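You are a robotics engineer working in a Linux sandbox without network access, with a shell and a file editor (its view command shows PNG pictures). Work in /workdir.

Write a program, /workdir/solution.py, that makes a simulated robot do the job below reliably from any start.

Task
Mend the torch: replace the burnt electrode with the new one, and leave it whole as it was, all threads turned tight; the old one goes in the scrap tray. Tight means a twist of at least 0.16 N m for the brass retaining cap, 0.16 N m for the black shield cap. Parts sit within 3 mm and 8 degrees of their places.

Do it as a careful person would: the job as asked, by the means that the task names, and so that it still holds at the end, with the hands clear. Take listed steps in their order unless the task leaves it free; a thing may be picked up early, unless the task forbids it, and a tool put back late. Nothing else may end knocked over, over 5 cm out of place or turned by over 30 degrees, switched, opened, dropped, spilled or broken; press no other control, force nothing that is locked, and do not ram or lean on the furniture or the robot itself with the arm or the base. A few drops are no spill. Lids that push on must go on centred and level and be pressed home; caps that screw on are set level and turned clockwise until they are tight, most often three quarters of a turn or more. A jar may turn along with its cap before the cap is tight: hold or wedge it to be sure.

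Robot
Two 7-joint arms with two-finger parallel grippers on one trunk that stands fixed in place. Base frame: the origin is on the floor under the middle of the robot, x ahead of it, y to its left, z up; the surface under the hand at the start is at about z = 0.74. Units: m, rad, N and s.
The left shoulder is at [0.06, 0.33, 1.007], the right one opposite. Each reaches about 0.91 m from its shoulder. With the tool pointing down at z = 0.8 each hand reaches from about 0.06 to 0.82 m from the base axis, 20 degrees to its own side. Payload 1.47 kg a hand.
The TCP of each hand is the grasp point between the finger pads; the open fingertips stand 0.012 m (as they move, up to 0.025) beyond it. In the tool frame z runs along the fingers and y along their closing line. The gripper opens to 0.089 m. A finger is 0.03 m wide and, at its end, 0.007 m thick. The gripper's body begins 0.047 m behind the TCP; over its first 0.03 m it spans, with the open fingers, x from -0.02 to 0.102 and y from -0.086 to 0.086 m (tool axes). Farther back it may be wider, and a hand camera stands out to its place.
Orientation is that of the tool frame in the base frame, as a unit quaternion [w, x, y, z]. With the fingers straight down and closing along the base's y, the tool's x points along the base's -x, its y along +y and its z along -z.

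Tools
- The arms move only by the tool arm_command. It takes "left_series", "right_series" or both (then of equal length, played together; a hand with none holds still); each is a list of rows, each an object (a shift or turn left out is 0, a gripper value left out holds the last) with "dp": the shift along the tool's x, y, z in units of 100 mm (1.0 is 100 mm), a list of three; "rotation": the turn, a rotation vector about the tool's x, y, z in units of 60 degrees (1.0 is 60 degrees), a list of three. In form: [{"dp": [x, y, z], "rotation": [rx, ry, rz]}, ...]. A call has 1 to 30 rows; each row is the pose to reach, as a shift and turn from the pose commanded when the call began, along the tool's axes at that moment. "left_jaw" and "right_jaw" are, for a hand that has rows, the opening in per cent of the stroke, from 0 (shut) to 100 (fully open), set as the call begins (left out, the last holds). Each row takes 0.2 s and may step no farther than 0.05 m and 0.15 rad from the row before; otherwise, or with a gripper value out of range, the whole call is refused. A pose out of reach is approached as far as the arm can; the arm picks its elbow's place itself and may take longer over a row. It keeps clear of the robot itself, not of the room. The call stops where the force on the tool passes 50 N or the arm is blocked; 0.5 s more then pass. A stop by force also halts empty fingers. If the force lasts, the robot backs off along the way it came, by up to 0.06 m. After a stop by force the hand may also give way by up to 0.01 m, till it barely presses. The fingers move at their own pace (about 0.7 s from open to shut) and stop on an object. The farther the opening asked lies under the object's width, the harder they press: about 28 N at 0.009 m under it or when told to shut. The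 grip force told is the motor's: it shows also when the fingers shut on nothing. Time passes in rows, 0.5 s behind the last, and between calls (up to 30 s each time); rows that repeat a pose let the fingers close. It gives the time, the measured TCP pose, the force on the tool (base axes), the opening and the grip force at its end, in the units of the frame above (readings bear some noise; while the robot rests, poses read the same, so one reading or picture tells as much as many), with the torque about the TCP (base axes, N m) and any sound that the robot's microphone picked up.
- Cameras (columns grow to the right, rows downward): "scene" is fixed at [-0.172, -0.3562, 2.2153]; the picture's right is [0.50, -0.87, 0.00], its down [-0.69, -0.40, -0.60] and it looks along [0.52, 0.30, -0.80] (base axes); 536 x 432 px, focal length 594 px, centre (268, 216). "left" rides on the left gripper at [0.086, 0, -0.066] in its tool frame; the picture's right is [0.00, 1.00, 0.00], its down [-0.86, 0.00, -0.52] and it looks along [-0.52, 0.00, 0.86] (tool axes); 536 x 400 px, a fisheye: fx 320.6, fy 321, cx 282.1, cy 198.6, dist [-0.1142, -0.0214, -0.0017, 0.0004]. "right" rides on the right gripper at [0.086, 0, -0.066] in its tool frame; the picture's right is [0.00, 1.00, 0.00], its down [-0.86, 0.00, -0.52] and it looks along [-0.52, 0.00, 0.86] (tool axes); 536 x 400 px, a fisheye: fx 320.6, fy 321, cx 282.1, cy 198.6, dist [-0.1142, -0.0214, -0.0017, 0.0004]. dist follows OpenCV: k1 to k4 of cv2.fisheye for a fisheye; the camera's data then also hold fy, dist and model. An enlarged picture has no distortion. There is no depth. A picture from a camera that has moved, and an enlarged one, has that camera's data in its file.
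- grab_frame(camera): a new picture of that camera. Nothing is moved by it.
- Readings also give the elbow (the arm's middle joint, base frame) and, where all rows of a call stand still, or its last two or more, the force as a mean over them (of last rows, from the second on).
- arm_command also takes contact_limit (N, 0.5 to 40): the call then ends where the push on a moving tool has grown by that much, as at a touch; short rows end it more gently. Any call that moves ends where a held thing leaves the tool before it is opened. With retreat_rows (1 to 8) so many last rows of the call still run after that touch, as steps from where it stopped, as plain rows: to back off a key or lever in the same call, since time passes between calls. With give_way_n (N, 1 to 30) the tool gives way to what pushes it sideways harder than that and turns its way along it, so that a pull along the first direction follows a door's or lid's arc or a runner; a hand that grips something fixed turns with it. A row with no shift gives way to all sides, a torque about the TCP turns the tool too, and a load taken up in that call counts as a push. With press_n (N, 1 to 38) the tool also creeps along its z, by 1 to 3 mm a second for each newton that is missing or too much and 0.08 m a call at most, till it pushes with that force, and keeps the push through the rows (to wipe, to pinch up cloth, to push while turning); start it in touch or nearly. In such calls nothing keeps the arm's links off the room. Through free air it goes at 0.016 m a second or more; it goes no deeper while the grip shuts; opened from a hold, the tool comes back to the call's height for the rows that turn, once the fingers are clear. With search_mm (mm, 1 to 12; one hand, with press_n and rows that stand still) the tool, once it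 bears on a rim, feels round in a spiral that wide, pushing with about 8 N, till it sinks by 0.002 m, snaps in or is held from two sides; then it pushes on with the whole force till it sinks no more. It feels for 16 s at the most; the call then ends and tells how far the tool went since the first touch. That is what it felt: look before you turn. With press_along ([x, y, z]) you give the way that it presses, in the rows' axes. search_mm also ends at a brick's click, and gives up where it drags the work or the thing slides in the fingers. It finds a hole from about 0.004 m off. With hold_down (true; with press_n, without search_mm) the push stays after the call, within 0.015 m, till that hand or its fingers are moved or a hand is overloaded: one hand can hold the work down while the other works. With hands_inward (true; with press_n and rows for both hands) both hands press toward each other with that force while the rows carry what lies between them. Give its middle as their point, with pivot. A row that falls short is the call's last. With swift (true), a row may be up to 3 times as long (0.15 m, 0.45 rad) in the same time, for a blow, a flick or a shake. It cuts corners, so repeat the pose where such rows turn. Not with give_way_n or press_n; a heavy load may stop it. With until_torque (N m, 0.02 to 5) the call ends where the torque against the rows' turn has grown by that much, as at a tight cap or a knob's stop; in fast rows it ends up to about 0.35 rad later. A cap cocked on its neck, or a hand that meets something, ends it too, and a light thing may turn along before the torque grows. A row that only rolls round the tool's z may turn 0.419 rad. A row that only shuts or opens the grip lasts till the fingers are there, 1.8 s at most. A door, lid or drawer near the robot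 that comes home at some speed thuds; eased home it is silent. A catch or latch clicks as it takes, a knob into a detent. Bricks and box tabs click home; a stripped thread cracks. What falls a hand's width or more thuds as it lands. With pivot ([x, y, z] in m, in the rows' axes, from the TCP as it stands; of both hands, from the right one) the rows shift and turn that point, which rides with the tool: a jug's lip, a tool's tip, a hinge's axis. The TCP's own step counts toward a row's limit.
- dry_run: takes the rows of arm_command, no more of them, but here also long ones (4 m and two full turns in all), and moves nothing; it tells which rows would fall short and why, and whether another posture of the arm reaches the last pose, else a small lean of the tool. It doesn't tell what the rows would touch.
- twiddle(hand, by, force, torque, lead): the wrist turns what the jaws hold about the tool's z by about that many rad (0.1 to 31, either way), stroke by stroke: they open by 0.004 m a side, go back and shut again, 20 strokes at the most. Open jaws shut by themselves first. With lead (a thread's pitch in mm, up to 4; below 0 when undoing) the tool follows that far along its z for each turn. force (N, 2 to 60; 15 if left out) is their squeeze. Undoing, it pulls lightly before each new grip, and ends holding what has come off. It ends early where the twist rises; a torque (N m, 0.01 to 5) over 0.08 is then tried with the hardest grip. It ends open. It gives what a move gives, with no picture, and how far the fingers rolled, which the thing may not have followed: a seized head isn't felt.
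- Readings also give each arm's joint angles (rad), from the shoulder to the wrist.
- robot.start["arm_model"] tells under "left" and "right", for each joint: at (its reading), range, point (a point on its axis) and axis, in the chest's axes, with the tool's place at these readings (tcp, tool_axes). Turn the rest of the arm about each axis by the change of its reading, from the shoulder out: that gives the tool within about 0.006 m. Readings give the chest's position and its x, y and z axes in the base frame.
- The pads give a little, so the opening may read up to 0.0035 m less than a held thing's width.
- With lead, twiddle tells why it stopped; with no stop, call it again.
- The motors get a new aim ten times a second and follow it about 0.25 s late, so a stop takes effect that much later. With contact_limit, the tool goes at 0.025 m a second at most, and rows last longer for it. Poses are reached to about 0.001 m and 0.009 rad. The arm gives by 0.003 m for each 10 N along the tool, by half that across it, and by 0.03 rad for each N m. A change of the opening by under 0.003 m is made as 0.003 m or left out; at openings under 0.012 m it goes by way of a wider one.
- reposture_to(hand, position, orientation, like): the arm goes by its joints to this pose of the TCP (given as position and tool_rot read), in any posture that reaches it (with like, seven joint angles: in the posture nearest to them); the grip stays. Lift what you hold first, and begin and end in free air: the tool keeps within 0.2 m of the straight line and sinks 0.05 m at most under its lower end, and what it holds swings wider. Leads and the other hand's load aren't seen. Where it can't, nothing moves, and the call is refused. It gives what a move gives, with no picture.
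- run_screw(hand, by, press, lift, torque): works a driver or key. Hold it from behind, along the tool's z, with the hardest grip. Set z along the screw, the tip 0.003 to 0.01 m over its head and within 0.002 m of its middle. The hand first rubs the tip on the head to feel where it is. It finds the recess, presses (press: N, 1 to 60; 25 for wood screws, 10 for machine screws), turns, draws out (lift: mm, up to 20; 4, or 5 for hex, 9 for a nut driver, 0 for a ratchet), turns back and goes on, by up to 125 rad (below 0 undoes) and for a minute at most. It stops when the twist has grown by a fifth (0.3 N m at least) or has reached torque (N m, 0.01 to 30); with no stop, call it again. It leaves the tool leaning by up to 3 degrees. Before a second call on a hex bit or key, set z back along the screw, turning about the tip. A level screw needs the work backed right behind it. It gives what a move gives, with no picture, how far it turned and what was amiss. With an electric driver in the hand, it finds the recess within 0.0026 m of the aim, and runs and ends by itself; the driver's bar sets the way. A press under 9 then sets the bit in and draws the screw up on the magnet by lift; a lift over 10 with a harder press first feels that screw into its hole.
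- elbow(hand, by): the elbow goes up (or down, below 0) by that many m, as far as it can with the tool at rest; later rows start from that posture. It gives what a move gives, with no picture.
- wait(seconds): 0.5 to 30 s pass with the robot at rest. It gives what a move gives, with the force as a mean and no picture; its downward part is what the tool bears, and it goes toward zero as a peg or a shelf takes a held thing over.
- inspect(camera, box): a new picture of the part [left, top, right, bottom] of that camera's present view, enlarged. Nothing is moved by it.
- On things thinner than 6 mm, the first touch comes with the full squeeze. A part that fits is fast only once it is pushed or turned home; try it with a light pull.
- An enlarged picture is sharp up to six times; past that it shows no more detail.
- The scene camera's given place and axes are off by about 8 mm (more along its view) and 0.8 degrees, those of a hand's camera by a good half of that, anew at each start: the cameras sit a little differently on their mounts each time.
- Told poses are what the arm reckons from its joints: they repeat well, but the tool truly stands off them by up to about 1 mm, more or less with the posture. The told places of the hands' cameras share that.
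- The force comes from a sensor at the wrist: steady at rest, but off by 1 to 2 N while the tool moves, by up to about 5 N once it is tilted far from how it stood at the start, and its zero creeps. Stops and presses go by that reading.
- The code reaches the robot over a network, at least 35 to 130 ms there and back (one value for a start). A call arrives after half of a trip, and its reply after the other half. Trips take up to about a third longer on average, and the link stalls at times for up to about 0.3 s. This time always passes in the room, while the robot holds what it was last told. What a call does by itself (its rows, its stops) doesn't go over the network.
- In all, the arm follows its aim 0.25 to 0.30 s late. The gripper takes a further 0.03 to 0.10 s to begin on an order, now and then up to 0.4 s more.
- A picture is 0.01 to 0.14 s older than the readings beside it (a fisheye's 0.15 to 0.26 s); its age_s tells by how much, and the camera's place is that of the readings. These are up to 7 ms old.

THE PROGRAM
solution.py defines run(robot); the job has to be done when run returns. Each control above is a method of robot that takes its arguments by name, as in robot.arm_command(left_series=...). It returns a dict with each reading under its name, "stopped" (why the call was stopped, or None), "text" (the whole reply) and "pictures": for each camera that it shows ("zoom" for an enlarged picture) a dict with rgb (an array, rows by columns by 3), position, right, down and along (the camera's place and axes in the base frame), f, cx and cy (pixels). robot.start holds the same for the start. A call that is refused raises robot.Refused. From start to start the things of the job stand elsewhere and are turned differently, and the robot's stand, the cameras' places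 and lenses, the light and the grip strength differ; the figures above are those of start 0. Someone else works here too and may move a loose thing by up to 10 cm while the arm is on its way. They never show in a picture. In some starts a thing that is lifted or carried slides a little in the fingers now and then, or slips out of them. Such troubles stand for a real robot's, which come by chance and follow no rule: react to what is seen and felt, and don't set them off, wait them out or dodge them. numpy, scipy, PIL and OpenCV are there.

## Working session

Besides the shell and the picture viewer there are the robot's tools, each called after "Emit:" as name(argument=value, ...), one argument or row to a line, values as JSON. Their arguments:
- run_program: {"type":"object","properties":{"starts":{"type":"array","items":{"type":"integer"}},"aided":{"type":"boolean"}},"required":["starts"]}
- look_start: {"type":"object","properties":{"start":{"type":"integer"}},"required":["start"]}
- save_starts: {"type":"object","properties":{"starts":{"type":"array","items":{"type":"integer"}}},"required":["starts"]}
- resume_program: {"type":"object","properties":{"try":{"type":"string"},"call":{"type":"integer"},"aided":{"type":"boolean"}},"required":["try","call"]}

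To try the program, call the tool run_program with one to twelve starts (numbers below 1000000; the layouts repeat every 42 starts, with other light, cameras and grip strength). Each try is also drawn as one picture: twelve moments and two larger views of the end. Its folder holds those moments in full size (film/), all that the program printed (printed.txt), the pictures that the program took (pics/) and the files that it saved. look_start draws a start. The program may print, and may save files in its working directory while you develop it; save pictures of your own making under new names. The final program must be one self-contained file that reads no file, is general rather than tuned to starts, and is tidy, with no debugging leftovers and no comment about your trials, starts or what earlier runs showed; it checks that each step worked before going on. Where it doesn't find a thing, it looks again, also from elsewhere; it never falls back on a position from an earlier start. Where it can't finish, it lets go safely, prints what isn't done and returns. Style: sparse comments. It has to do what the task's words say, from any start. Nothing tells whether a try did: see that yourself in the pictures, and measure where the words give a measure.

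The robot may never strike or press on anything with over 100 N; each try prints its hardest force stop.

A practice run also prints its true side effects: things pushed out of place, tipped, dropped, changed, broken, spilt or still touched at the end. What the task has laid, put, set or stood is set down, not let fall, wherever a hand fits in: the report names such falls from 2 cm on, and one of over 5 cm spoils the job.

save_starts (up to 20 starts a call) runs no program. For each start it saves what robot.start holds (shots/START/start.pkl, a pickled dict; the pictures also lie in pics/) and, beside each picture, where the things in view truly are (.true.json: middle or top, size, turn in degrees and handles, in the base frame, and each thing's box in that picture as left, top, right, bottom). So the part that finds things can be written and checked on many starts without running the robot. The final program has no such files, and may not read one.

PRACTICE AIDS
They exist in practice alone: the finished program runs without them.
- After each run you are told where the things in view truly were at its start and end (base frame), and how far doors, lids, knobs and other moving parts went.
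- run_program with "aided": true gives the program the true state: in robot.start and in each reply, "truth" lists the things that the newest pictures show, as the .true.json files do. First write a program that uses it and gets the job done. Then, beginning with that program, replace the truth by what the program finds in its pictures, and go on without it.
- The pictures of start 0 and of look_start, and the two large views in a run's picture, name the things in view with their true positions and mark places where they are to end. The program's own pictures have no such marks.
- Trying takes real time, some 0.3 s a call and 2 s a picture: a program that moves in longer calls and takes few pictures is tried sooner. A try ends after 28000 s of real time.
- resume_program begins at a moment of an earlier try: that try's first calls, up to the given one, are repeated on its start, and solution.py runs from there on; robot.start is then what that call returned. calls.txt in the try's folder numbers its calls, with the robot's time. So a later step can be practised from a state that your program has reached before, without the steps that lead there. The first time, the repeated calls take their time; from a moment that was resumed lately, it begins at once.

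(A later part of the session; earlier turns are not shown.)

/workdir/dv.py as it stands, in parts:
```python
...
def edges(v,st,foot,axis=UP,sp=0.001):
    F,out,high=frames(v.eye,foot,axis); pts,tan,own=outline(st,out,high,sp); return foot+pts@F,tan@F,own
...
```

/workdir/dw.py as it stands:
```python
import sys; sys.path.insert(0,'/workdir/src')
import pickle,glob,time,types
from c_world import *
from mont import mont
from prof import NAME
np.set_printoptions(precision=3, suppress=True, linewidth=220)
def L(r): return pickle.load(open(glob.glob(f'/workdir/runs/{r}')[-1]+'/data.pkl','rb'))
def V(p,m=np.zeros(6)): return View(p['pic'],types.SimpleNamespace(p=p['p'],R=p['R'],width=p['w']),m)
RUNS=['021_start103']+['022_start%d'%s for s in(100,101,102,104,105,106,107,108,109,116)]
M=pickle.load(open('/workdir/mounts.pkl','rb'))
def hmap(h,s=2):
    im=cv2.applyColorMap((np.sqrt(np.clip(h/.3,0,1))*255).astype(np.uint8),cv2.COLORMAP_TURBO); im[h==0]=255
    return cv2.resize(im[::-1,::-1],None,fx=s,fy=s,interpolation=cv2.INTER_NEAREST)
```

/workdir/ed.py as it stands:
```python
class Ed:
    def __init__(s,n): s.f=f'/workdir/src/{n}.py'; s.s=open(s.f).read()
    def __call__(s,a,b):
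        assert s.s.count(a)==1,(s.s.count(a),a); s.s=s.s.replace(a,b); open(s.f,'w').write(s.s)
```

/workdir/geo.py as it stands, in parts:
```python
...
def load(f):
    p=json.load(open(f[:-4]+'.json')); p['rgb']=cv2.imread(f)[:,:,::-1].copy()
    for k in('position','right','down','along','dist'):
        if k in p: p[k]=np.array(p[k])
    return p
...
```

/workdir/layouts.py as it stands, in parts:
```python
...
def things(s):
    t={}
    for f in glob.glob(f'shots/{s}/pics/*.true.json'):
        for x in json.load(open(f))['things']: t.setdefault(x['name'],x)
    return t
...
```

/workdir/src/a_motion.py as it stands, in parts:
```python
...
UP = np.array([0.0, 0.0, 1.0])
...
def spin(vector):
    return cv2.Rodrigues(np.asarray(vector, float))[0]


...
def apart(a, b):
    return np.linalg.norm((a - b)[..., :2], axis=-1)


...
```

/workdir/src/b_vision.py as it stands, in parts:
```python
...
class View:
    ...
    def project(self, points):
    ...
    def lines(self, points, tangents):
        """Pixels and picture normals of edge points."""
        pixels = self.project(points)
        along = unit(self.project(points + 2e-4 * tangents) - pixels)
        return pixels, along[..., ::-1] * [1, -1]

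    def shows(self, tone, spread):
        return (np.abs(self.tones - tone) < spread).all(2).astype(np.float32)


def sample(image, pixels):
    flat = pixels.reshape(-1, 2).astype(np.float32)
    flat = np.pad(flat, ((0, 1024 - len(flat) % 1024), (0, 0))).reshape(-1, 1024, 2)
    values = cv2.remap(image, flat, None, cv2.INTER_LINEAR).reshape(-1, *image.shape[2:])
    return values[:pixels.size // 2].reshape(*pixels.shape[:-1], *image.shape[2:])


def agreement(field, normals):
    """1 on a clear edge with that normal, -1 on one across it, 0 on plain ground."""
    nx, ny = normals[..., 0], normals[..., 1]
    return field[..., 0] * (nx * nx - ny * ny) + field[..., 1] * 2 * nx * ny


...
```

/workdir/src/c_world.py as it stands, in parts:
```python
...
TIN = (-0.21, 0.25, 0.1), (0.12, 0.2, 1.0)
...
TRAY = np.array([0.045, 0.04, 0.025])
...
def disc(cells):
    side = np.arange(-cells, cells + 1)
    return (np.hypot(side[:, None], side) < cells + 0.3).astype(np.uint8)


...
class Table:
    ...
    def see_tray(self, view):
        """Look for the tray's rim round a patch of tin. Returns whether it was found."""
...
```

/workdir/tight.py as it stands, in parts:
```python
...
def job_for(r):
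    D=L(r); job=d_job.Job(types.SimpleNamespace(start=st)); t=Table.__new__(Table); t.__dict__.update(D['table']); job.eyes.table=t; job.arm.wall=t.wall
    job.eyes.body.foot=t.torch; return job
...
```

```bash
cd /workdir && cat src/b_vision.py && cat src/dev.py && cat sp.py tight.py
```

```text
from a_motion import *  # DEV


def box(x, y, z, step=0.006):
    sides = [np.linspace(low, high, int((high - low) / step) + 2) for low, high in (x, y, z)]
    points = np.stack(np.meshgrid(*sides), -1).reshape(-1, 3)
    return points[((points == points.min(0)) | (points == points.max(0))).any(1)]


def finger_points(opening):
    half = opening / 2
    finger = np.vstack([box((-0.015, 0.015), (half, half + 0.008), (0.005, 0.025)),
                        box((-0.015, 0.015), (half, half + 0.016), (-0.02, 0.005)),
                        box((-0.02, 0.02), (half + 0.005, half + 0.035), (-0.05, -0.025))])
    return np.vstack([finger, finger * [1, -1, 1]])


def hand_points(opening):
    """Points on the outside of the fingers, the gripper's body, the camera and the wrist, in tool axes."""
    around = np.arange(32) * np.pi / 16
    wrist = [(0.05 * np.cos(a), 0.055 * np.sin(a), -z) for a in around for z in np.arange(0.075, 0.3, 0.015)]
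    return np.vstack([finger_points(opening), wrist,
                      box((-0.02, 0.02), (-0.04 - opening / 2, 0.04 + opening / 2), (-0.077, -0.047)),
                      box((0.065, 0.104), (-0.02, 0.02), (-0.1, -0.047)),
                      box((-0.065, -0.045), (-0.025, 0.025), (-0.14, -0.09))])


class View:
    """A picture of the hand camera, with the camera's place corrected by mount (shift and turn in tool axes)."""

    def __init__(self, picture, arm, mount):
        self.picture, self.tcp, self.tool = picture, arm.p, arm.R
        self.remount(mount)
        rgb, wide = np.asarray(picture["rgb"], np.float32), "dist" in picture
        self.size = np.array(rgb.shape[1::-1])
        self.clear = np.ones(rgb.shape[:2], np.uint8)
        if wide:
            hand = self.project(arm.p + finger_points(arm.width) @ arm.R.T)
            hand = np.vstack([hand, self.size * [[0.1, 1], [0.95, 1]]])
            cv2.fillConvexPoly(self.clear, cv2.convexHull(hand.astype(np.int32)), 0)
        # Tones are red against green, blue against green, and green, on a log scale.
        logs = np.log(cv2.GaussianBlur(rgb, (0, 0), 0.8 if wide else 2.5) + 4)
        self.tones = logs @ np.float32([[1, 0, 0], [-1, -1, 1], [0, 1, 0]]) * self.clear[..., None]
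        # Edges are kept as the cosine and sine of twice their direction, and their power.
        logs = cv2.GaussianBlur(np.log(rgb + 12), (0, 0), 1.0 if wide else 1.4)
        gx, gy = cv2.Sobel(logs, -1, 1, 0, scale=1 / 8), cv2.Sobel(logs, -1, 0, 1, scale=1 / 8)
        power = (gx * gx + gy * gy).sum(2)
        scale = self.clear / (power + 6 * np.median(power) + 2e-5)
        self.edges = np.dstack([(gx * gx - gy * gy).sum(2) * scale, 2 * (gx * gy).sum(2) * scale, power])

    def remount(self, mount):
        self.mount = mount
        told = np.array([self.picture[name] for name in ("right", "down", "along")])
        self.axes = told @ self.tool @ spin(mount[3:]).T @ self.tool.T
        self.eye = self.picture["position"] + self.tool @ mount[:3]

    def project(self, points):
        picture, local = self.picture, (points - self.eye) @ self.axes.T
        if "dist" in picture:
            radius = np.maximum(np.hypot(local[..., 0], local[..., 1]), 1e-9)
            angle = np.arctan2(radius, local[..., 2])
            scale = np.where(angle < 1.1, angle * np.polyval([*picture["dist"][::-1], 1], angle * angle), 9) / radius
        else:
            scale = 1 / np.maximum(local[..., 2], 1e-3)
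        focal = [picture["f"], picture.get("fy", picture["f"])]
        return local[..., :2] * scale[..., None] * focal + [picture["cx"], picture["cy"]]

    def lines(self, points, tangents):
        """Pixels and picture normals of edge points."""
        pixels = self.project(points)
        along = unit(self.project(points + 2e-4 * tangents) - pixels)
        return pixels, along[..., ::-1] * [1, -1]

    def shows(self, tone, spread):
        return (np.abs(self.tones - tone) < spread).all(2).astype(np.float32)


def sample(image, pixels):
    flat = pixels.reshape(-1, 2).astype(np.float32)
    flat = np.pad(flat, ((0, 1024 - len(flat) % 1024), (0, 0))).reshape(-1, 1024, 2)
    values = cv2.remap(image, flat, None, cv2.INTER_LINEAR).reshape(-1, *image.shape[2:])
    return values[:pixels.size // 2].reshape(*pixels.shape[:-1], *image.shape[2:])


def agreement(field, normals):
    """1 on a clear edge with that normal, -1 on one across it, 0 on plain ground."""
    nx, ny = normals[..., 0], normals[..., 1]
    return field[..., 0] * (nx * nx - ny * ny) + field[..., 1] * 2 * nx * ny


def outline(stack, out, high, spacing):
    """Edges of turned bodies on one axis, seen from (out, 0, high): points, tangents and the body of each."""
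    points, tangents, owners = [], [], []
    for owner, profile in enumerate(stack):
        steps = np.diff(profile, axis=0)
        normals = unit(steps[:, ::-1] * [1, -1])
        for i, (r, z) in enumerate(profile):
            count = 2 * max(int(np.pi * r / spacing), 3)
            angle = (np.arange(count if r else 0) + 0.5) * 2 * np.pi / count
            faces = normals[max(i - 1, 0):i + 1]
            lit = faces[:, :1] * (out * np.cos(angle) - r) + faces[:, 1:] * (high - z) > 0
            angle = angle[lit.any(0) if len(faces) == 1 or faces[0] @ faces[1] < 0.92 else lit[0] != lit[1]]
            points.append(np.c_[r * np.cos(angle), r * np.sin(angle), 0 * angle + z])
            tangents.append(np.c_[-np.sin(angle), np.cos(angle), 0 * angle])
        for (r, z), step, (nr, nz) in zip(profile, steps, normals):
            cos = (r - nz * (high - z) / nr) / max(out, 1e-6) if nr > 0.1 else 2
            count = round(np.linalg.norm(step) / spacing)
            for sin in np.sqrt(1 - cos * cos) * np.array([-1, 1]) if abs(cos) < 1 and count else ():
                rs, zs = ([r, z] + np.outer((np.arange(count) + 0.5) / count, step)).T
                points.append(np.c_[rs * cos, rs * sin, zs])
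                tangents.append(np.tile(unit(np.array([step[0] * cos, step[0] * sin, step[1]])), (count, 1)))
        owners += [owner] * (sum(map(len, points)) - len(owners))
    points, tangents = np.vstack(points), np.vstack(tangents)
    rays = points + np.geomspace(5e-4, 0.09, 26)[:, None, None] * unit([out, 0, high] - points)
    radius, seen = np.hypot(rays[..., 0], rays[..., 1]), np.ones(len(points), bool)
    for profile in stack:
        seen &= (radius > np.interp(rays[..., 2], profile[:, 1], profile[:, 0], 0, 0) - 2e-4).all(0)
    return points[seen], tangents[seen], np.array(owners)[seen]


def frames(eye, feet, axis):
    """For bodies at feet along axis: their axes as rows, x toward the eye, and the eye's place in them."""
    axis = np.broadcast_to(axis, feet.shape)
    high = ((eye - feet) * axis).sum(-1)
    across = eye - feet - high[..., None] * axis
    x = unit(across)
    return np.stack([x, np.cross(axis, x), axis], -2), np.linalg.norm(across, axis=-1), high


def rank(view, stack, feet, axis, blur, spacing):
    """How well the picture's edges back each of many places."""
    field = cv2.GaussianBlur(view.edges[..., :2], (0, 0), blur)
    frame, out, high = frames(view.eye, feet, axis)
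    groups, scores = np.round(np.arctan2(out, high) / 0.1), np.zeros(len(feet))
    for group in np.unique(groups):
        members = np.flatnonzero(groups == group)
        points, tangents, _ = outline(stack, out[members].mean(), high[members].mean(), spacing)
        for some in np.array_split(members, 1 + len(members) // 2000) if len(points) else ():
            pixels, normals = view.lines(feet[some, None] + points @ frame[some], tangents @ frame[some])
            scores[some] = agreement(sample(field, pixels), normals).mean(1)
    return scores


def snap(view, pixels, normals, width):
    """For each edge point, the way to the picture's edges near it and how well they back it."""
    reach = np.arange(-np.ceil(3 * width) - 1, np.ceil(3 * width) + 2)
    field = sample(view.edges, pixels[:, None] + reach[:, None] * normals[:, None])
    before, here, after = (np.sqrt(field[:, s, 2]) for s in (slice(-2), slice(1, -1), slice(2, None)))
    peak = (here > before) & (here >= after)
    offset = reach[1:-1] + peak * 0.5 * (after - before) / np.maximum(2 * here - before - after, 1e-9)
    weight = peak * np.maximum(agreement(field[:, 1:-1], normals[:, None]), 0) ** 2
    weight = weight * np.exp(-0.5 * (offset / width) ** 2)
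    total = weight.sum(1)
    return (weight * offset).sum(1) / (total + 1e-9), np.minimum(total, 1)


def freedom(shifts=(), turns=(), mount=()):
    """Ways in which a fit may move a body or the camera, each as long as it is likely to go."""
    rows = [np.r_[s, np.zeros(9)] for s in shifts] + [np.r_[np.zeros(3), t, np.zeros(6)] for t in turns]
    return np.array(rows + [np.r_[np.zeros(6), m] for m in mount])


def fit(views, stack, foot, axis, ways, widest):
    """Lay the outline on the pictures' edges. Returns foot, axis and the share of each body's edges found."""
    amount, mount = np.zeros(len(ways)), views[0].mount
    for width in np.repeat([w for w in (40, 30, 20, 12, 8, 5, 3, 2) if w <= widest], 2):
        change = amount @ ways
        at, along = foot + change[:3], spin(change[3:6]) @ axis
        stiffness, pull, found, total = np.eye(len(ways)), -amount, np.zeros(len(stack)), np.zeros(len(stack))
        for view in views:
            view.remount(mount + change[6:])
            frame, out, high = frames(view.eye, at, along)
            points, tangents, owners = outline(stack, out, high, 0.001)
            points = at + points @ frame
            pixels, normals = view.lines(points, tangents @ frame)
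            inside = ((pixels > 3) & (pixels < view.size - 4)).all(1)
            gap, weight = snap(view, pixels, normals, width)
            slope = np.stack([((view.project(points + e) - pixels) * normals).sum(1) for e in 1e-5 * np.eye(3)], 1)
            J = 1e5 * np.c_[slope, np.cross(points - at, slope),
                            -slope @ view.tool, -np.cross(points - view.eye, slope) @ view.tool] @ ways.T
            weighted = J.T * weight * inside / max(width, 3) ** 2
            stiffness, pull = stiffness + weighted @ J, pull + weighted @ gap
            found += np.bincount(owners, weight * inside, len(stack))
            total += np.bincount(owners, 0.5 + 0.5 * inside, len(stack))
        amount = amount + np.linalg.solve(stiffness, pull)
    return at, along, found / np.maximum(total, 20)
import pickle,sys
import numpy as np
np.set_printoptions(precision=4, suppress=True, linewidth=200)
REC=dict(log=[],pics=[],say=[])
def LOG(s,r,kw):
    text=[l for l in r['text'].split('\n') if not l.startswith(('left','right','chest','t:','stopped'))]
    REC['log'].append(dict(t=r['t'],p=s.p,R=s.R,w=s.width,F=s.force,T=s.torque,stop=r['stopped'],held=s.load and s.load.name,q=s.q,elbow=r[s.side+'_elbow'],aim=s.aim_p,kw=kw,text=text))
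    x=[t for t in text if 'heard' in t or 'leant' in t]
    if x: SAY('SOUND',x,s.p)
def PIC(arm,view,r):
    REC['pics'].append(dict(truth={x['name']:x for x in r.get('truth',[])},pic=view.picture,p=arm.p,R=arm.R,w=arm.width,mount=view.mount,n=len(REC['log'])))
def SAY(*a):
    line='[c%d p%d] '%(len(REC['log']),len(REC['pics'])-1)+' '.join('%.4g'%x if isinstance(x,float) else str(x) for x in a)
    REC['say'].append(line)
    if a[0]=='bad width' or 'leant' in line: print(line)
def WATCH(job): REC['job']=job
def SAVE():
    job=REC.pop('job'); t=job.eyes.table
    if t is not None: REC['table']=dict(t.__dict__)
    pickle.dump(REC,open('data.pkl','wb')); open('say.txt','w').write('\n'.join(REC['say'])+'\n')
    print('t',REC['log'][-1]['t'],'calls',len(REC['log']),'pics',len(REC['pics']),'reposes',sum('like' in l['kw'] for l in REC['log']))
from dw import *
r=sys.argv[1]; D=L(r); ids=[int(x) for x in sys.argv[2:]]
ims=[((D['pics'][i]['pic']['rgb'][:,:,::-1]/255.)**.75*255).astype(np.uint8) for i in ids]
mont(ims,min(4,len(ims)),'/workdir/v/a.png',labels=ids,scale=1 if len(ims)<=6 else .75)
for i in ids: p=D['pics'][i]; print(i,p['n'],p['p'],'yaw %.0f'%(np.degrees(np.arctan2(-p['R'][0,1],p['R'][1,1]))%360),p['w'])
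from dw import *
import d_job,a_motion
for m in (d_job,a_motion): m.SAY=lambda *a:0
st=pickle.load(open('shots/0/start.pkl','rb'))
def job_for(r):
    D=L(r); job=d_job.Job(types.SimpleNamespace(start=st)); t=Table.__new__(Table); t.__dict__.update(D['table']); job.eyes.table=t; job.arm.wall=t.wall
    job.eyes.body.foot=t.torch; return job
if __name__=='__main__':
  for r,mid,ax in (('029_start42',[0.5857,0.0883,0.7456],[-0.7806,0.6247,0]),('029_start44',[.683,.139,.746],None)):
    job=job_for(r); p=job.eyes.old
    if ax is None: print([l for l in L(r)['say'] if 'found burnt' in l]); ax=[np.cos(np.radians(-35)),np.sin(np.radians(-35)),0]
    p.axis=np.array(ax); p.foot=np.array(mid)-p.axis*.018
    st_,op=zip(*job.ways_to_pick(p)); poses=[job.grasp(p,p.foot,p.axis,*s) for s in st_]
    rooms=job.eyes.table.rooms(poses,op,job.eyes.others(p))
    print(r,[(s,round(o,3),int(x),job.arm.posture_for((at_height(q[0],TRAVEL),*q[1:]),q) is not None) for s,o,x,q in zip(st_,op,rooms,poses) if x>=0])
```

```bash
cd /workdir && python sp.py 032_start254 30 31 32 33 34 35 && python - <<'E'
from tight import *
job=job_for('032_start254'); D=L('032_start254'); t=job.eyes.table
for i,p in enumerate(D['pics']):
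    if 'dist' in p['pic']:
        v=V(p) if False else None
import inspect; print(inspect.getsource(V))
E
```

```text
30 130 [0.743 0.15  0.92 ] yaw 230 0.012
31 131 [0.753 0.173 0.92 ] yaw 170 0.012
32 132 [0.609 0.172 0.98 ] yaw 180 0.012
33 134 [0.744 0.15  0.92 ] yaw 230 0.012
34 135 [0.753 0.172 0.92 ] yaw 170 0.012
35 136 [0.61  0.172 0.98 ] yaw 180 0.012
def V(p,m=np.zeros(6)): return View(p['pic'],types.SimpleNamespace(p=p['p'],R=p['R'],width=p['w']),m)
```

View /workdir/v/a.png

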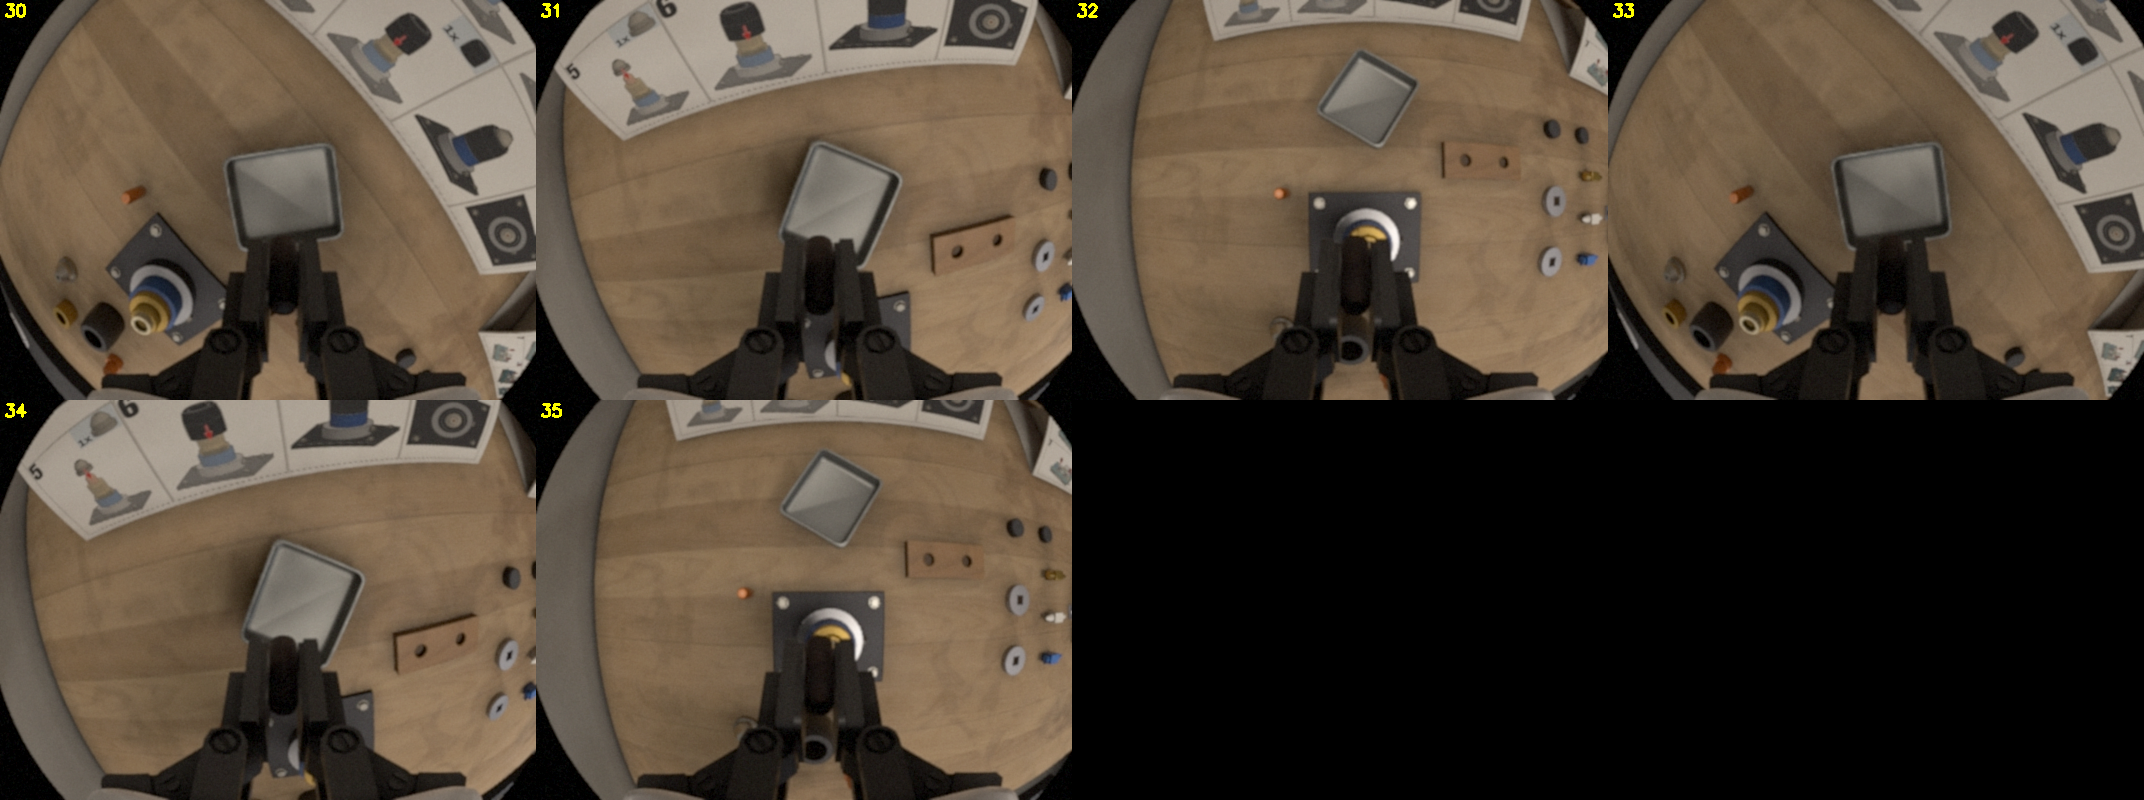

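```bash
cd /workdir && python - <<'E'
from tight import *
job=job_for('032_start254'); D=L('032_start254'); t=job.eyes.table
for i,p in enumerate(D['pics']):
    if 'dist' in p['pic']:
        v=V(p,p['mount']); t.score=None; t.best=(0,None,np.eye(3))
        r=t.see_tray(v); print(i,r,t.score,t.best[1],np.degrees(np.arctan2(t.best[2][1,0],t.best[2][0,0])).round())
E
```

```text
0 True 0.639690620829211 [0.748 0.155 0.74 ] 150.0
1 True 0.509007283409846 [0.74  0.163 0.74 ] 150.0
2 True 0.6937357500806757 [0.752 0.159 0.74 ] 150.0
3 True 0.6381164564839578 [0.752 0.155 0.74 ] 150.0
4 True 0.6401788684139667 [0.744 0.151 0.74 ] 150.0
5 False 0.1487562537693928 [0.78  0.111 0.74 ] 20.0
7 False 0.2060784870954827 [0.724 0.171 0.74 ] 145.0
9 False 0.2266225269928792 [0.736 0.135 0.74 ] 150.0
11 False None None 0.0
13 True 0.4661755384180119 [ 0.856 -0.161  0.74 ] 0.0
15 True 0.6740783426182745 [0.748 0.155 0.74 ] 150.0
18 True 0.6223680753081506 [0.744 0.155 0.74 ] 150.0
21 True 0.5593361908906704 [0.744 0.159 0.74 ] 150.0
24 False 0.395584765431602 [0.728 0.159 0.74 ] 55.0
27 True 0.5938423660492975 [0.744 0.155 0.74 ] 150.0
30 True 0.45889554421979567 [0.76  0.171 0.74 ] 60.0
31 False 0.2820160208072808 [0.772 0.143 0.74 ] 150.0
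32 True 0.6620884090184901 [0.748 0.155 0.74 ] 150.0
33 True 0.4855113807609653 [0.76  0.171 0.74 ] 60.0
34 False 0.2814017717976764 [0.772 0.143 0.74 ] 150.0
35 True 0.6616272457918185 [0.748 0.155 0.74 ] 150.0
36 True 0.4714134922634521 [0.756 0.171 0.74 ] 60.0
37 False 0.3342529385187006 [0.768 0.147 0.74 ] 150.0
38 True 0.6642262611400592 [0.748 0.155 0.74 ] 150.0
39 True 0.60526225526703 [0.744 0.155 0.74 ] 150.0
```

```bash
cd /workdir && cat layouts.py | head -30; ls runs | tail -60; ls shots/2; python -c "
import json,glob
f=glob.glob('shots/2/pics/*scene*.true.json') or glob.glob('shots/2/*scene*.true.json'); print(f); print(json.dumps(json.load(open(f[0])))[:1500])"
```

```text
import json,numpy as np,glob
def things(s):
    t={}
    for f in glob.glob(f'shots/{s}/pics/*.true.json'):
        for x in json.load(open(f))['things']: t.setdefault(x['name'],x)
    return t
if __name__=='__main__':
  for s in range(42):
    t=things(s); T=np.array(t['black shield cap']['centre'][:2]); 
    if 'new electrode' not in t: print(s,T,'no electrode in view'); continue
    E=np.array(t['new electrode']['centre'][:2]); Y=np.array(t['scrap tray']['centre'][:2]) if 'scrap tray' in t else T*np.nan
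    near=sorted((np.linalg.norm(np.array(x['centre'][:2])-E),n) for n,x in t.items() if 'centre' in x and n not in('new electrode','torch shield'))[:2]
    print(s,T,'E-T',(E-T).round(3),'L %.3f R %.3f'%(np.linalg.norm(E-[.06,.33]),np.linalg.norm(E-[.06,-.33])),'tray',(Y-T).round(2),'L %.3f'%np.linalg.norm(Y-[.06,.33]),[(round(d,3),n) for d,n in near])
026_start177
026_start178
026_start189
026_start190
026_start192
026_start198
026_start200
026_start206
027_start42
027_start43
027_start44
027_start45
027_start47
027_start54
027_start55
027_start56
028_start42
028_start44
028_start47
028_start55
028_start56
028_start60
029_start42
029_start44
029_start47
029_start55
029_start56
029_start60
030_start42
030_start49
030_start50
030_start51
030_start52
030_start55
030_start57
030_start60
031_start225
031_start228
031_start229
031_start236
031_start239
031_start241
031_start242
031_start244
031_start246
031_start247
031_start249
031_start251
032_start246
032_start252
032_start254
032_start255
032_start256
032_start257
032_start258
032_start259
032_start260
032_start261
032_start262
032_start264
pics
start.pkl
['shots/2/pics/000_scene.true.json']
{"time_s": 0.0, "things": [{"name": "new electrode", "centre": [0.649, 0.246, 0.758], "size": [0.012, 0.012, 0.036], "yaw": 54.0, "tilt": 0, "foot_top_z": [0.74, 0.776], "box": [276, 265, 283, 284]}, {"name": "torch shield", "centre": [0.6, 0.16, 0.85], "size": [0.033, 0.033, 0.031], "yaw": -90.0, "tilt": 0, "foot_top_z": [0.834, 0.865], "box": [251, 263, 268, 281]}, {"name": "black shield cap", "centre": [0.6, 0.16, 0.82], "size": [0.048, 0.048, 0.054], "yaw": -90.0, "tilt": 0, "foot_top_z": [0.793, 0.847], "box": [244, 268, 276, 311]}, {"name": "plasma scrap", "top": [0.751, 0.156, 0.744], "size": [0.084, 0.074], "yaw": 149.0}, {"name":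 "drive roll", "centre": [0.56, -0.088, 0.747], "size": [0.04, 0.04, 0.014], "yaw": -90.0, "tilt": 0, "foot_top_z": [0.74, 0.754]}, {"name": "blue wire guide", "centre": [0.555, -0.174, 0.755], "size": [0.048, 0.014, 0.03], "yaw": -90.0, "tilt": 0, "foot_top_z": [0.74, 0.77]}, {"name": "white wire guide", "centre": [0.615, -0.17, 0.755], "size": [0.056, 0.014, 0.03], "yaw": -90.0, "tilt": 0, "foot_top_z": [0.74, 0.77]}, {"name": "drive roll", "centre": [0.64, -0.088, 0.747], "size": [0.04, 0.04, 0.014], "yaw": -90.0, "tilt": 0, "foot_top_z": [0.74, 0.754]}, {"name": "brass wire guide", "centre": [0.675, -0.173, 0.755], "size": [0.051, 0.014, 0.03], "yaw": -90.0, "tilt": 0, "foot_top_z": [0.74, 0.77]}]}
```

```bash
cd /workdir && cat > tr.py <<'E'
from tight import *
from layouts import things
import glob,multiprocessing as mp,copy
def see_tray(self, view):
    tin = sample(view.shows(self.wood + TIN[0], TIN[1]), view.project(self.cells + UP * TRAY[2] / 2))
    ring = disc(21) - np.pad(disc(17), 4)
    hemmed = cv2.filter2D(np.float32(self.blocked), -1, ring / ring.sum())
    centres = self.cells[(cv2.blur(tin, (13, 13)) > 0.5) & (hemmed < 0.3) & (apart(self.cells, self.torch) > 0.08) & self.bench]
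    if not len(centres): return 0,None,None,0
    along = np.linspace(-0.75, 0.75, 12)
    ways = [spin(UP * np.pi / 2 * quarter) for quarter in range(4)]
    rim = np.vstack([np.c_[0 * along + 1, along, 0 * along + 1] @ way.T for way in ways]) * (TRAY - [0.001, 0.001, 0])
    tangents = np.repeat([way[:, 1] for way in ways], len(along), 0)
    field, best = cv2.GaussianBlur(view.edges[..., :2], (0, 0), 2), (0, None, None,0)
    for axes in (spin(UP * np.radians(turn)) for turn in range(0, 180, 5)):
        pixels, normals = view.lines(centres[:, None] + rim @ axes.T, tangents @ axes.T)
        shown=sample(view.clear, pixels)
        scores = agreement(sample(field, pixels), normals).sum(1)/np.maximum(shown.sum(1),MINV*len(rim))
        if scores.max() > best[0]:
            best = scores.max(), centres[scores.argmax()], axes, shown[scores.argmax()].mean()
    return best
MINV=0.8
def one(r):
    s=int(r.split('start')[1]); T=things(s%42); tr=T.get('plasma scrap')
    if tr is None: return []
    try: job=job_for(r)
    except Exception as e: return []
    D=L(r); t=job.eyes.table; out=[]
    if not hasattr(t,'bench'): t.bench=(t.cells[..., 1] < t.wall - 0.04) & (t.cells[..., 0] < t.torch[0] + 0.27)
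    for i,p in enumerate(D['pics']):
        if 'dist' not in p['pic']: continue
        v=V(p,D['pics'][-1]['mount']); t2=copy.deepcopy(t); t2.best=(0,None,None); t2.see_tray(v)
        n=see_tray(t,v); c=np.array(tr['top'])
        e=lambda b: 9 if b[1] is None else apart(b[1],c)
        out.append((r,i,t2.best[0],e(t2.best),n[0],e(n),n[3],apart(p['p'],c)))
    return out
if __name__=='__main__':
    rs=[x[5:] for g in ('026','031','032') for x in sorted(glob.glob(f'runs/{g}_*'))]
    with mp.Pool(8) as P: R=sum(P.map(one,rs),[])
    pickle.dump(R,open('tr.pkl','wb'))
    A=np.array([x[2:] for x in R],float)
    for nm,k in (('old',0),('new',2)):
        print(nm)
        for lo,hi in ((.3,.35),(.35,.4),(.4,.45),(.45,.5),(.5,.55),(.55,.6),(.6,1)):
            m=(A[:,k]>lo)&(A[:,k]<=hi); e=A[m,k+1]
            print(lo,hi,m.sum(),'ok',(e<.007).sum(),'7-12',((e>=.007)&(e<.012)).sum(),'12-30',((e>=.012)&(e<.03)).sum(),'far',(e>=.03).sum())
    for x in R:
        if x[4]>.45 and x[5]>.012: print(x[:2],np.round(x[2:],3))
E
nproc; time python tr.py
```

```text
2
old
0.3 0.35 22 ok 0 7-12 1 12-30 17 far 4
0.35 0.4 4 ok 0 7-12 0 12-30 3 far 1
0.4 0.45 13 ok 2 7-12 1 12-30 9 far 1
0.45 0.5 16 ok 6 7-12 2 12-30 7 far 1
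0.5 0.55 13 ok 10 7-12 1 12-30 2 far 0
0.55 0.6 26 ok 22 7-12 3 12-30 1 far 0
0.6 1 298 ok 289 7-12 9 12-30 0 far 0
new
0.3 0.35 8 ok 1 7-12 0 12-30 3 far 4
0.35 0.4 9 ok 2 7-12 3 12-30 2 far 2
0.4 0.45 11 ok 5 7-12 3 12-30 2 far 1
0.45 0.5 13 ok 13 7-12 0 12-30 0 far 0
0.5 0.55 32 ok 31 7-12 1 12-30 0 far 0
0.55 0.6 38 ok 36 7-12 2 12-30 0 far 0
0.6 1 373 ok 364 7-12 9 12-30 0 far 0
real	1m46.570s
user	3m24.181s
sys	0m3.239s
```

```bash
cd /workdir && python - <<'E'
import pickle,numpy as np
R=pickle.load(open('tr.pkl','rb'))
A=np.array([x[2:] for x in R],float)
m=A[:,5]<.05
print(m.sum()); 
for x in R:
    if x[7]<.05 and (x[4]<.55 or x[5]>.005): print(x[:2],np.round(x[2:],3))
print('errs')
for x in R:
    if x[4]>.45 and x[5]>.007: print(x[:2],np.round(x[2:],3))
E
```

```text
101
('026_start177', 4) [0.215 0.467 0.443 0.01  0.583 0.036]
('026_start189', 3) [0.138 0.235 0.15  0.029 0.646 0.032]
('026_start189', 13) [0.278 0.047 0.486 0.003 0.583 0.049]
('026_start190', 3) [0.149 0.23  0.16  0.331 0.688 0.049]
('026_start206', 3) [0.138 0.568 0.209 0.022 0.562 0.033]
('031_start241', 4) [0.183 0.465 0.507 0.001 0.583 0.03 ]
('031_start242', 33) [0.544 0.001 0.544 0.001 1.    0.004]
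('031_start251', 1) [0.    9.    0.238 0.459 0.604 0.05 ]
('031_start251', 4) [0.205 0.464 0.546 0.001 0.583 0.042]
('032_start252', 32) [0.54  0.002 0.54  0.002 1.    0.004]
('032_start252', 34) [0.522 0.002 0.522 0.002 1.    0.004]
('032_start257', 3) [0.3   0.572 0.131 0.231 1.    0.035]
('032_start262', 3) [0.153 0.228 0.153 0.228 1.    0.048]
errs
('026_start175', 41) [0.73  0.008 0.73  0.008 1.    0.27 ]
('026_start176', 3) [0.631 0.007 0.631 0.007 1.    0.209]
('026_start176', 13) [0.628 0.007 0.628 0.007 1.    0.329]
('026_start190', 52) [0.657 0.01  0.749 0.007 0.896 0.364]
('031_start229', 24) [0.233 0.027 0.557 0.01  0.604 0.137]
('031_start236', 2) [0.64  0.004 0.715 0.008 0.771 0.159]
('031_start239', 7) [0.658 0.011 0.658 0.011 1.    0.141]
('032_start254', 4) [0.626 0.007 0.626 0.007 1.    0.24 ]
('032_start254', 18) [0.622 0.007 0.622 0.007 1.    0.264]
('032_start254', 27) [0.594 0.007 0.594 0.007 1.    0.328]
('032_start254', 39) [0.605 0.007 0.605 0.007 1.    0.251]
('032_start257', 21) [0.302 0.042 0.534 0.009 0.667 0.205]
```

```bash
cd /workdir && python - <<'E'
from ed import Ed
c=Ed('c_world')
c('''        whole = cv2.erode(sample(view.clear, view.project(self.cells + UP * TRAY[2])), disc(11))
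        centres = self.cells[(cv2.blur(tin, (13, 13)) > 0.5) & (hemmed < 0.3) & (whole > 0)
                             & (apart(self.cells, self.torch) > 0.08)]
''','''        free = (hemmed < 0.3) & self.bench & (apart(self.cells, self.torch) > 0.08)
        centres = self.cells[free & (cv2.blur(tin, (13, 13)) > 0.5)]
''')
c('''            scores = agreement(sample(field, pixels), normals).mean(1)
            if scores.max() > best[0]:''','''            shown = np.maximum(sample(view.clear, pixels).mean(1), 0.8)
            scores = agreement(sample(field, pixels), normals).mean(1) / shown
            if scores.max() > best[0]:''')
d=Ed('d_job')
d("if apart(table.tray, tray) < 0.007 and","if apart(table.tray, tray) < 0.011 and")
E
python build.py dev && cat inj_drop.py && cat build.py
```

```text
1232 lines

# fault injection: let each part fall once, somewhere on a carry
_go=Arm.go; _S=dict(seen=set(),rng=None,truth={})
_PIC=PIC
def PIC(arm,view,r):
    _PIC(arm,view,r); _S['truth'].update(REC['pics'][-1]['truth'])
_SAY=SAY
def SAY(*a):
    _SAY(*a)
    if a[0]=='found' and _S['seen']:
        t=_S['truth'].get({'shield':'torch shield','nozzle':'copper nozzle'}.get(a[1],a[1])); T=REC['job'].eyes.table.torch
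        if t: print('  found',a[1][:6],((a[2]-T)*1e3).astype(int),'tilt %.0f/%d'%(np.degrees(np.arccos(a[3][2])),t.get('tilt',0)),'err %.0f'%(1e3*np.linalg.norm(a[2]-t['centre'])),'%.2f'%a[4],a[5])
def _inj(self,p,yaw=None,lean=None,jaw=None,step=None,**o):
    part=self.load
    if part and part.name not in _S['seen'] and not o and np.linalg.norm(p-self.aim_p)>.045:
        rng=_S['rng']=_S['rng'] or np.random.default_rng(int(abs(REC['job'].eyes.mount[0])*1e7))
        if rng.random()<(.4 if part.name[-4:]=='rode' else .22):
            _S['seen'].add(part.name); f=rng.uniform(.1,.9); _,y0,l0=self.aim()
            y1,l1=y0 if yaw is None else yaw,l0 if lean is None else lean
            _go(self,self.aim_p+f*(p-self.aim_p),y0+f*(y1-y0),l0+f*(l1-l0)); self.load=None
            print('DROP',part.name[:6],((self.p-REC['job'].eyes.table.torch)*1e3).astype(int))
            if p[2]<self.aim_p[2]-.01: self.jaw(self.width+.012)
            else: _go(self,p,y1,l1,jaw=self.width+.012,step=.02)
            _go(self,at_height(self.aim_p,max(self.aim_p[2],TRAVEL)))
            self.jaw(0); raise Dropped('x')
    return _go(self,p,yaw,lean,jaw,step,**o)
Arm.go=_inj
import sys,re
mode=sys.argv[1]
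src=''.join(open(f'/workdir/src/{n}.py').read() for n in('a_motion','b_vision','c_world','d_job'))
lines=[l for l in src.split('\n') if not re.match(r'from \w+ import \*  # DEV',l)]
if mode=='final':
    out='\n'.join(l for l in lines if not l.endswith('# DEV'))
else:
    out=open('/workdir/src/dev.py').read()+'\n'.join(lines)+''.join(open(f).read() for f in sys.argv[2:])
open('/workdir/solution.py','w').write(out); compile(out,'solution.py','exec'); print(len(out.split('\n')),'lines')
```

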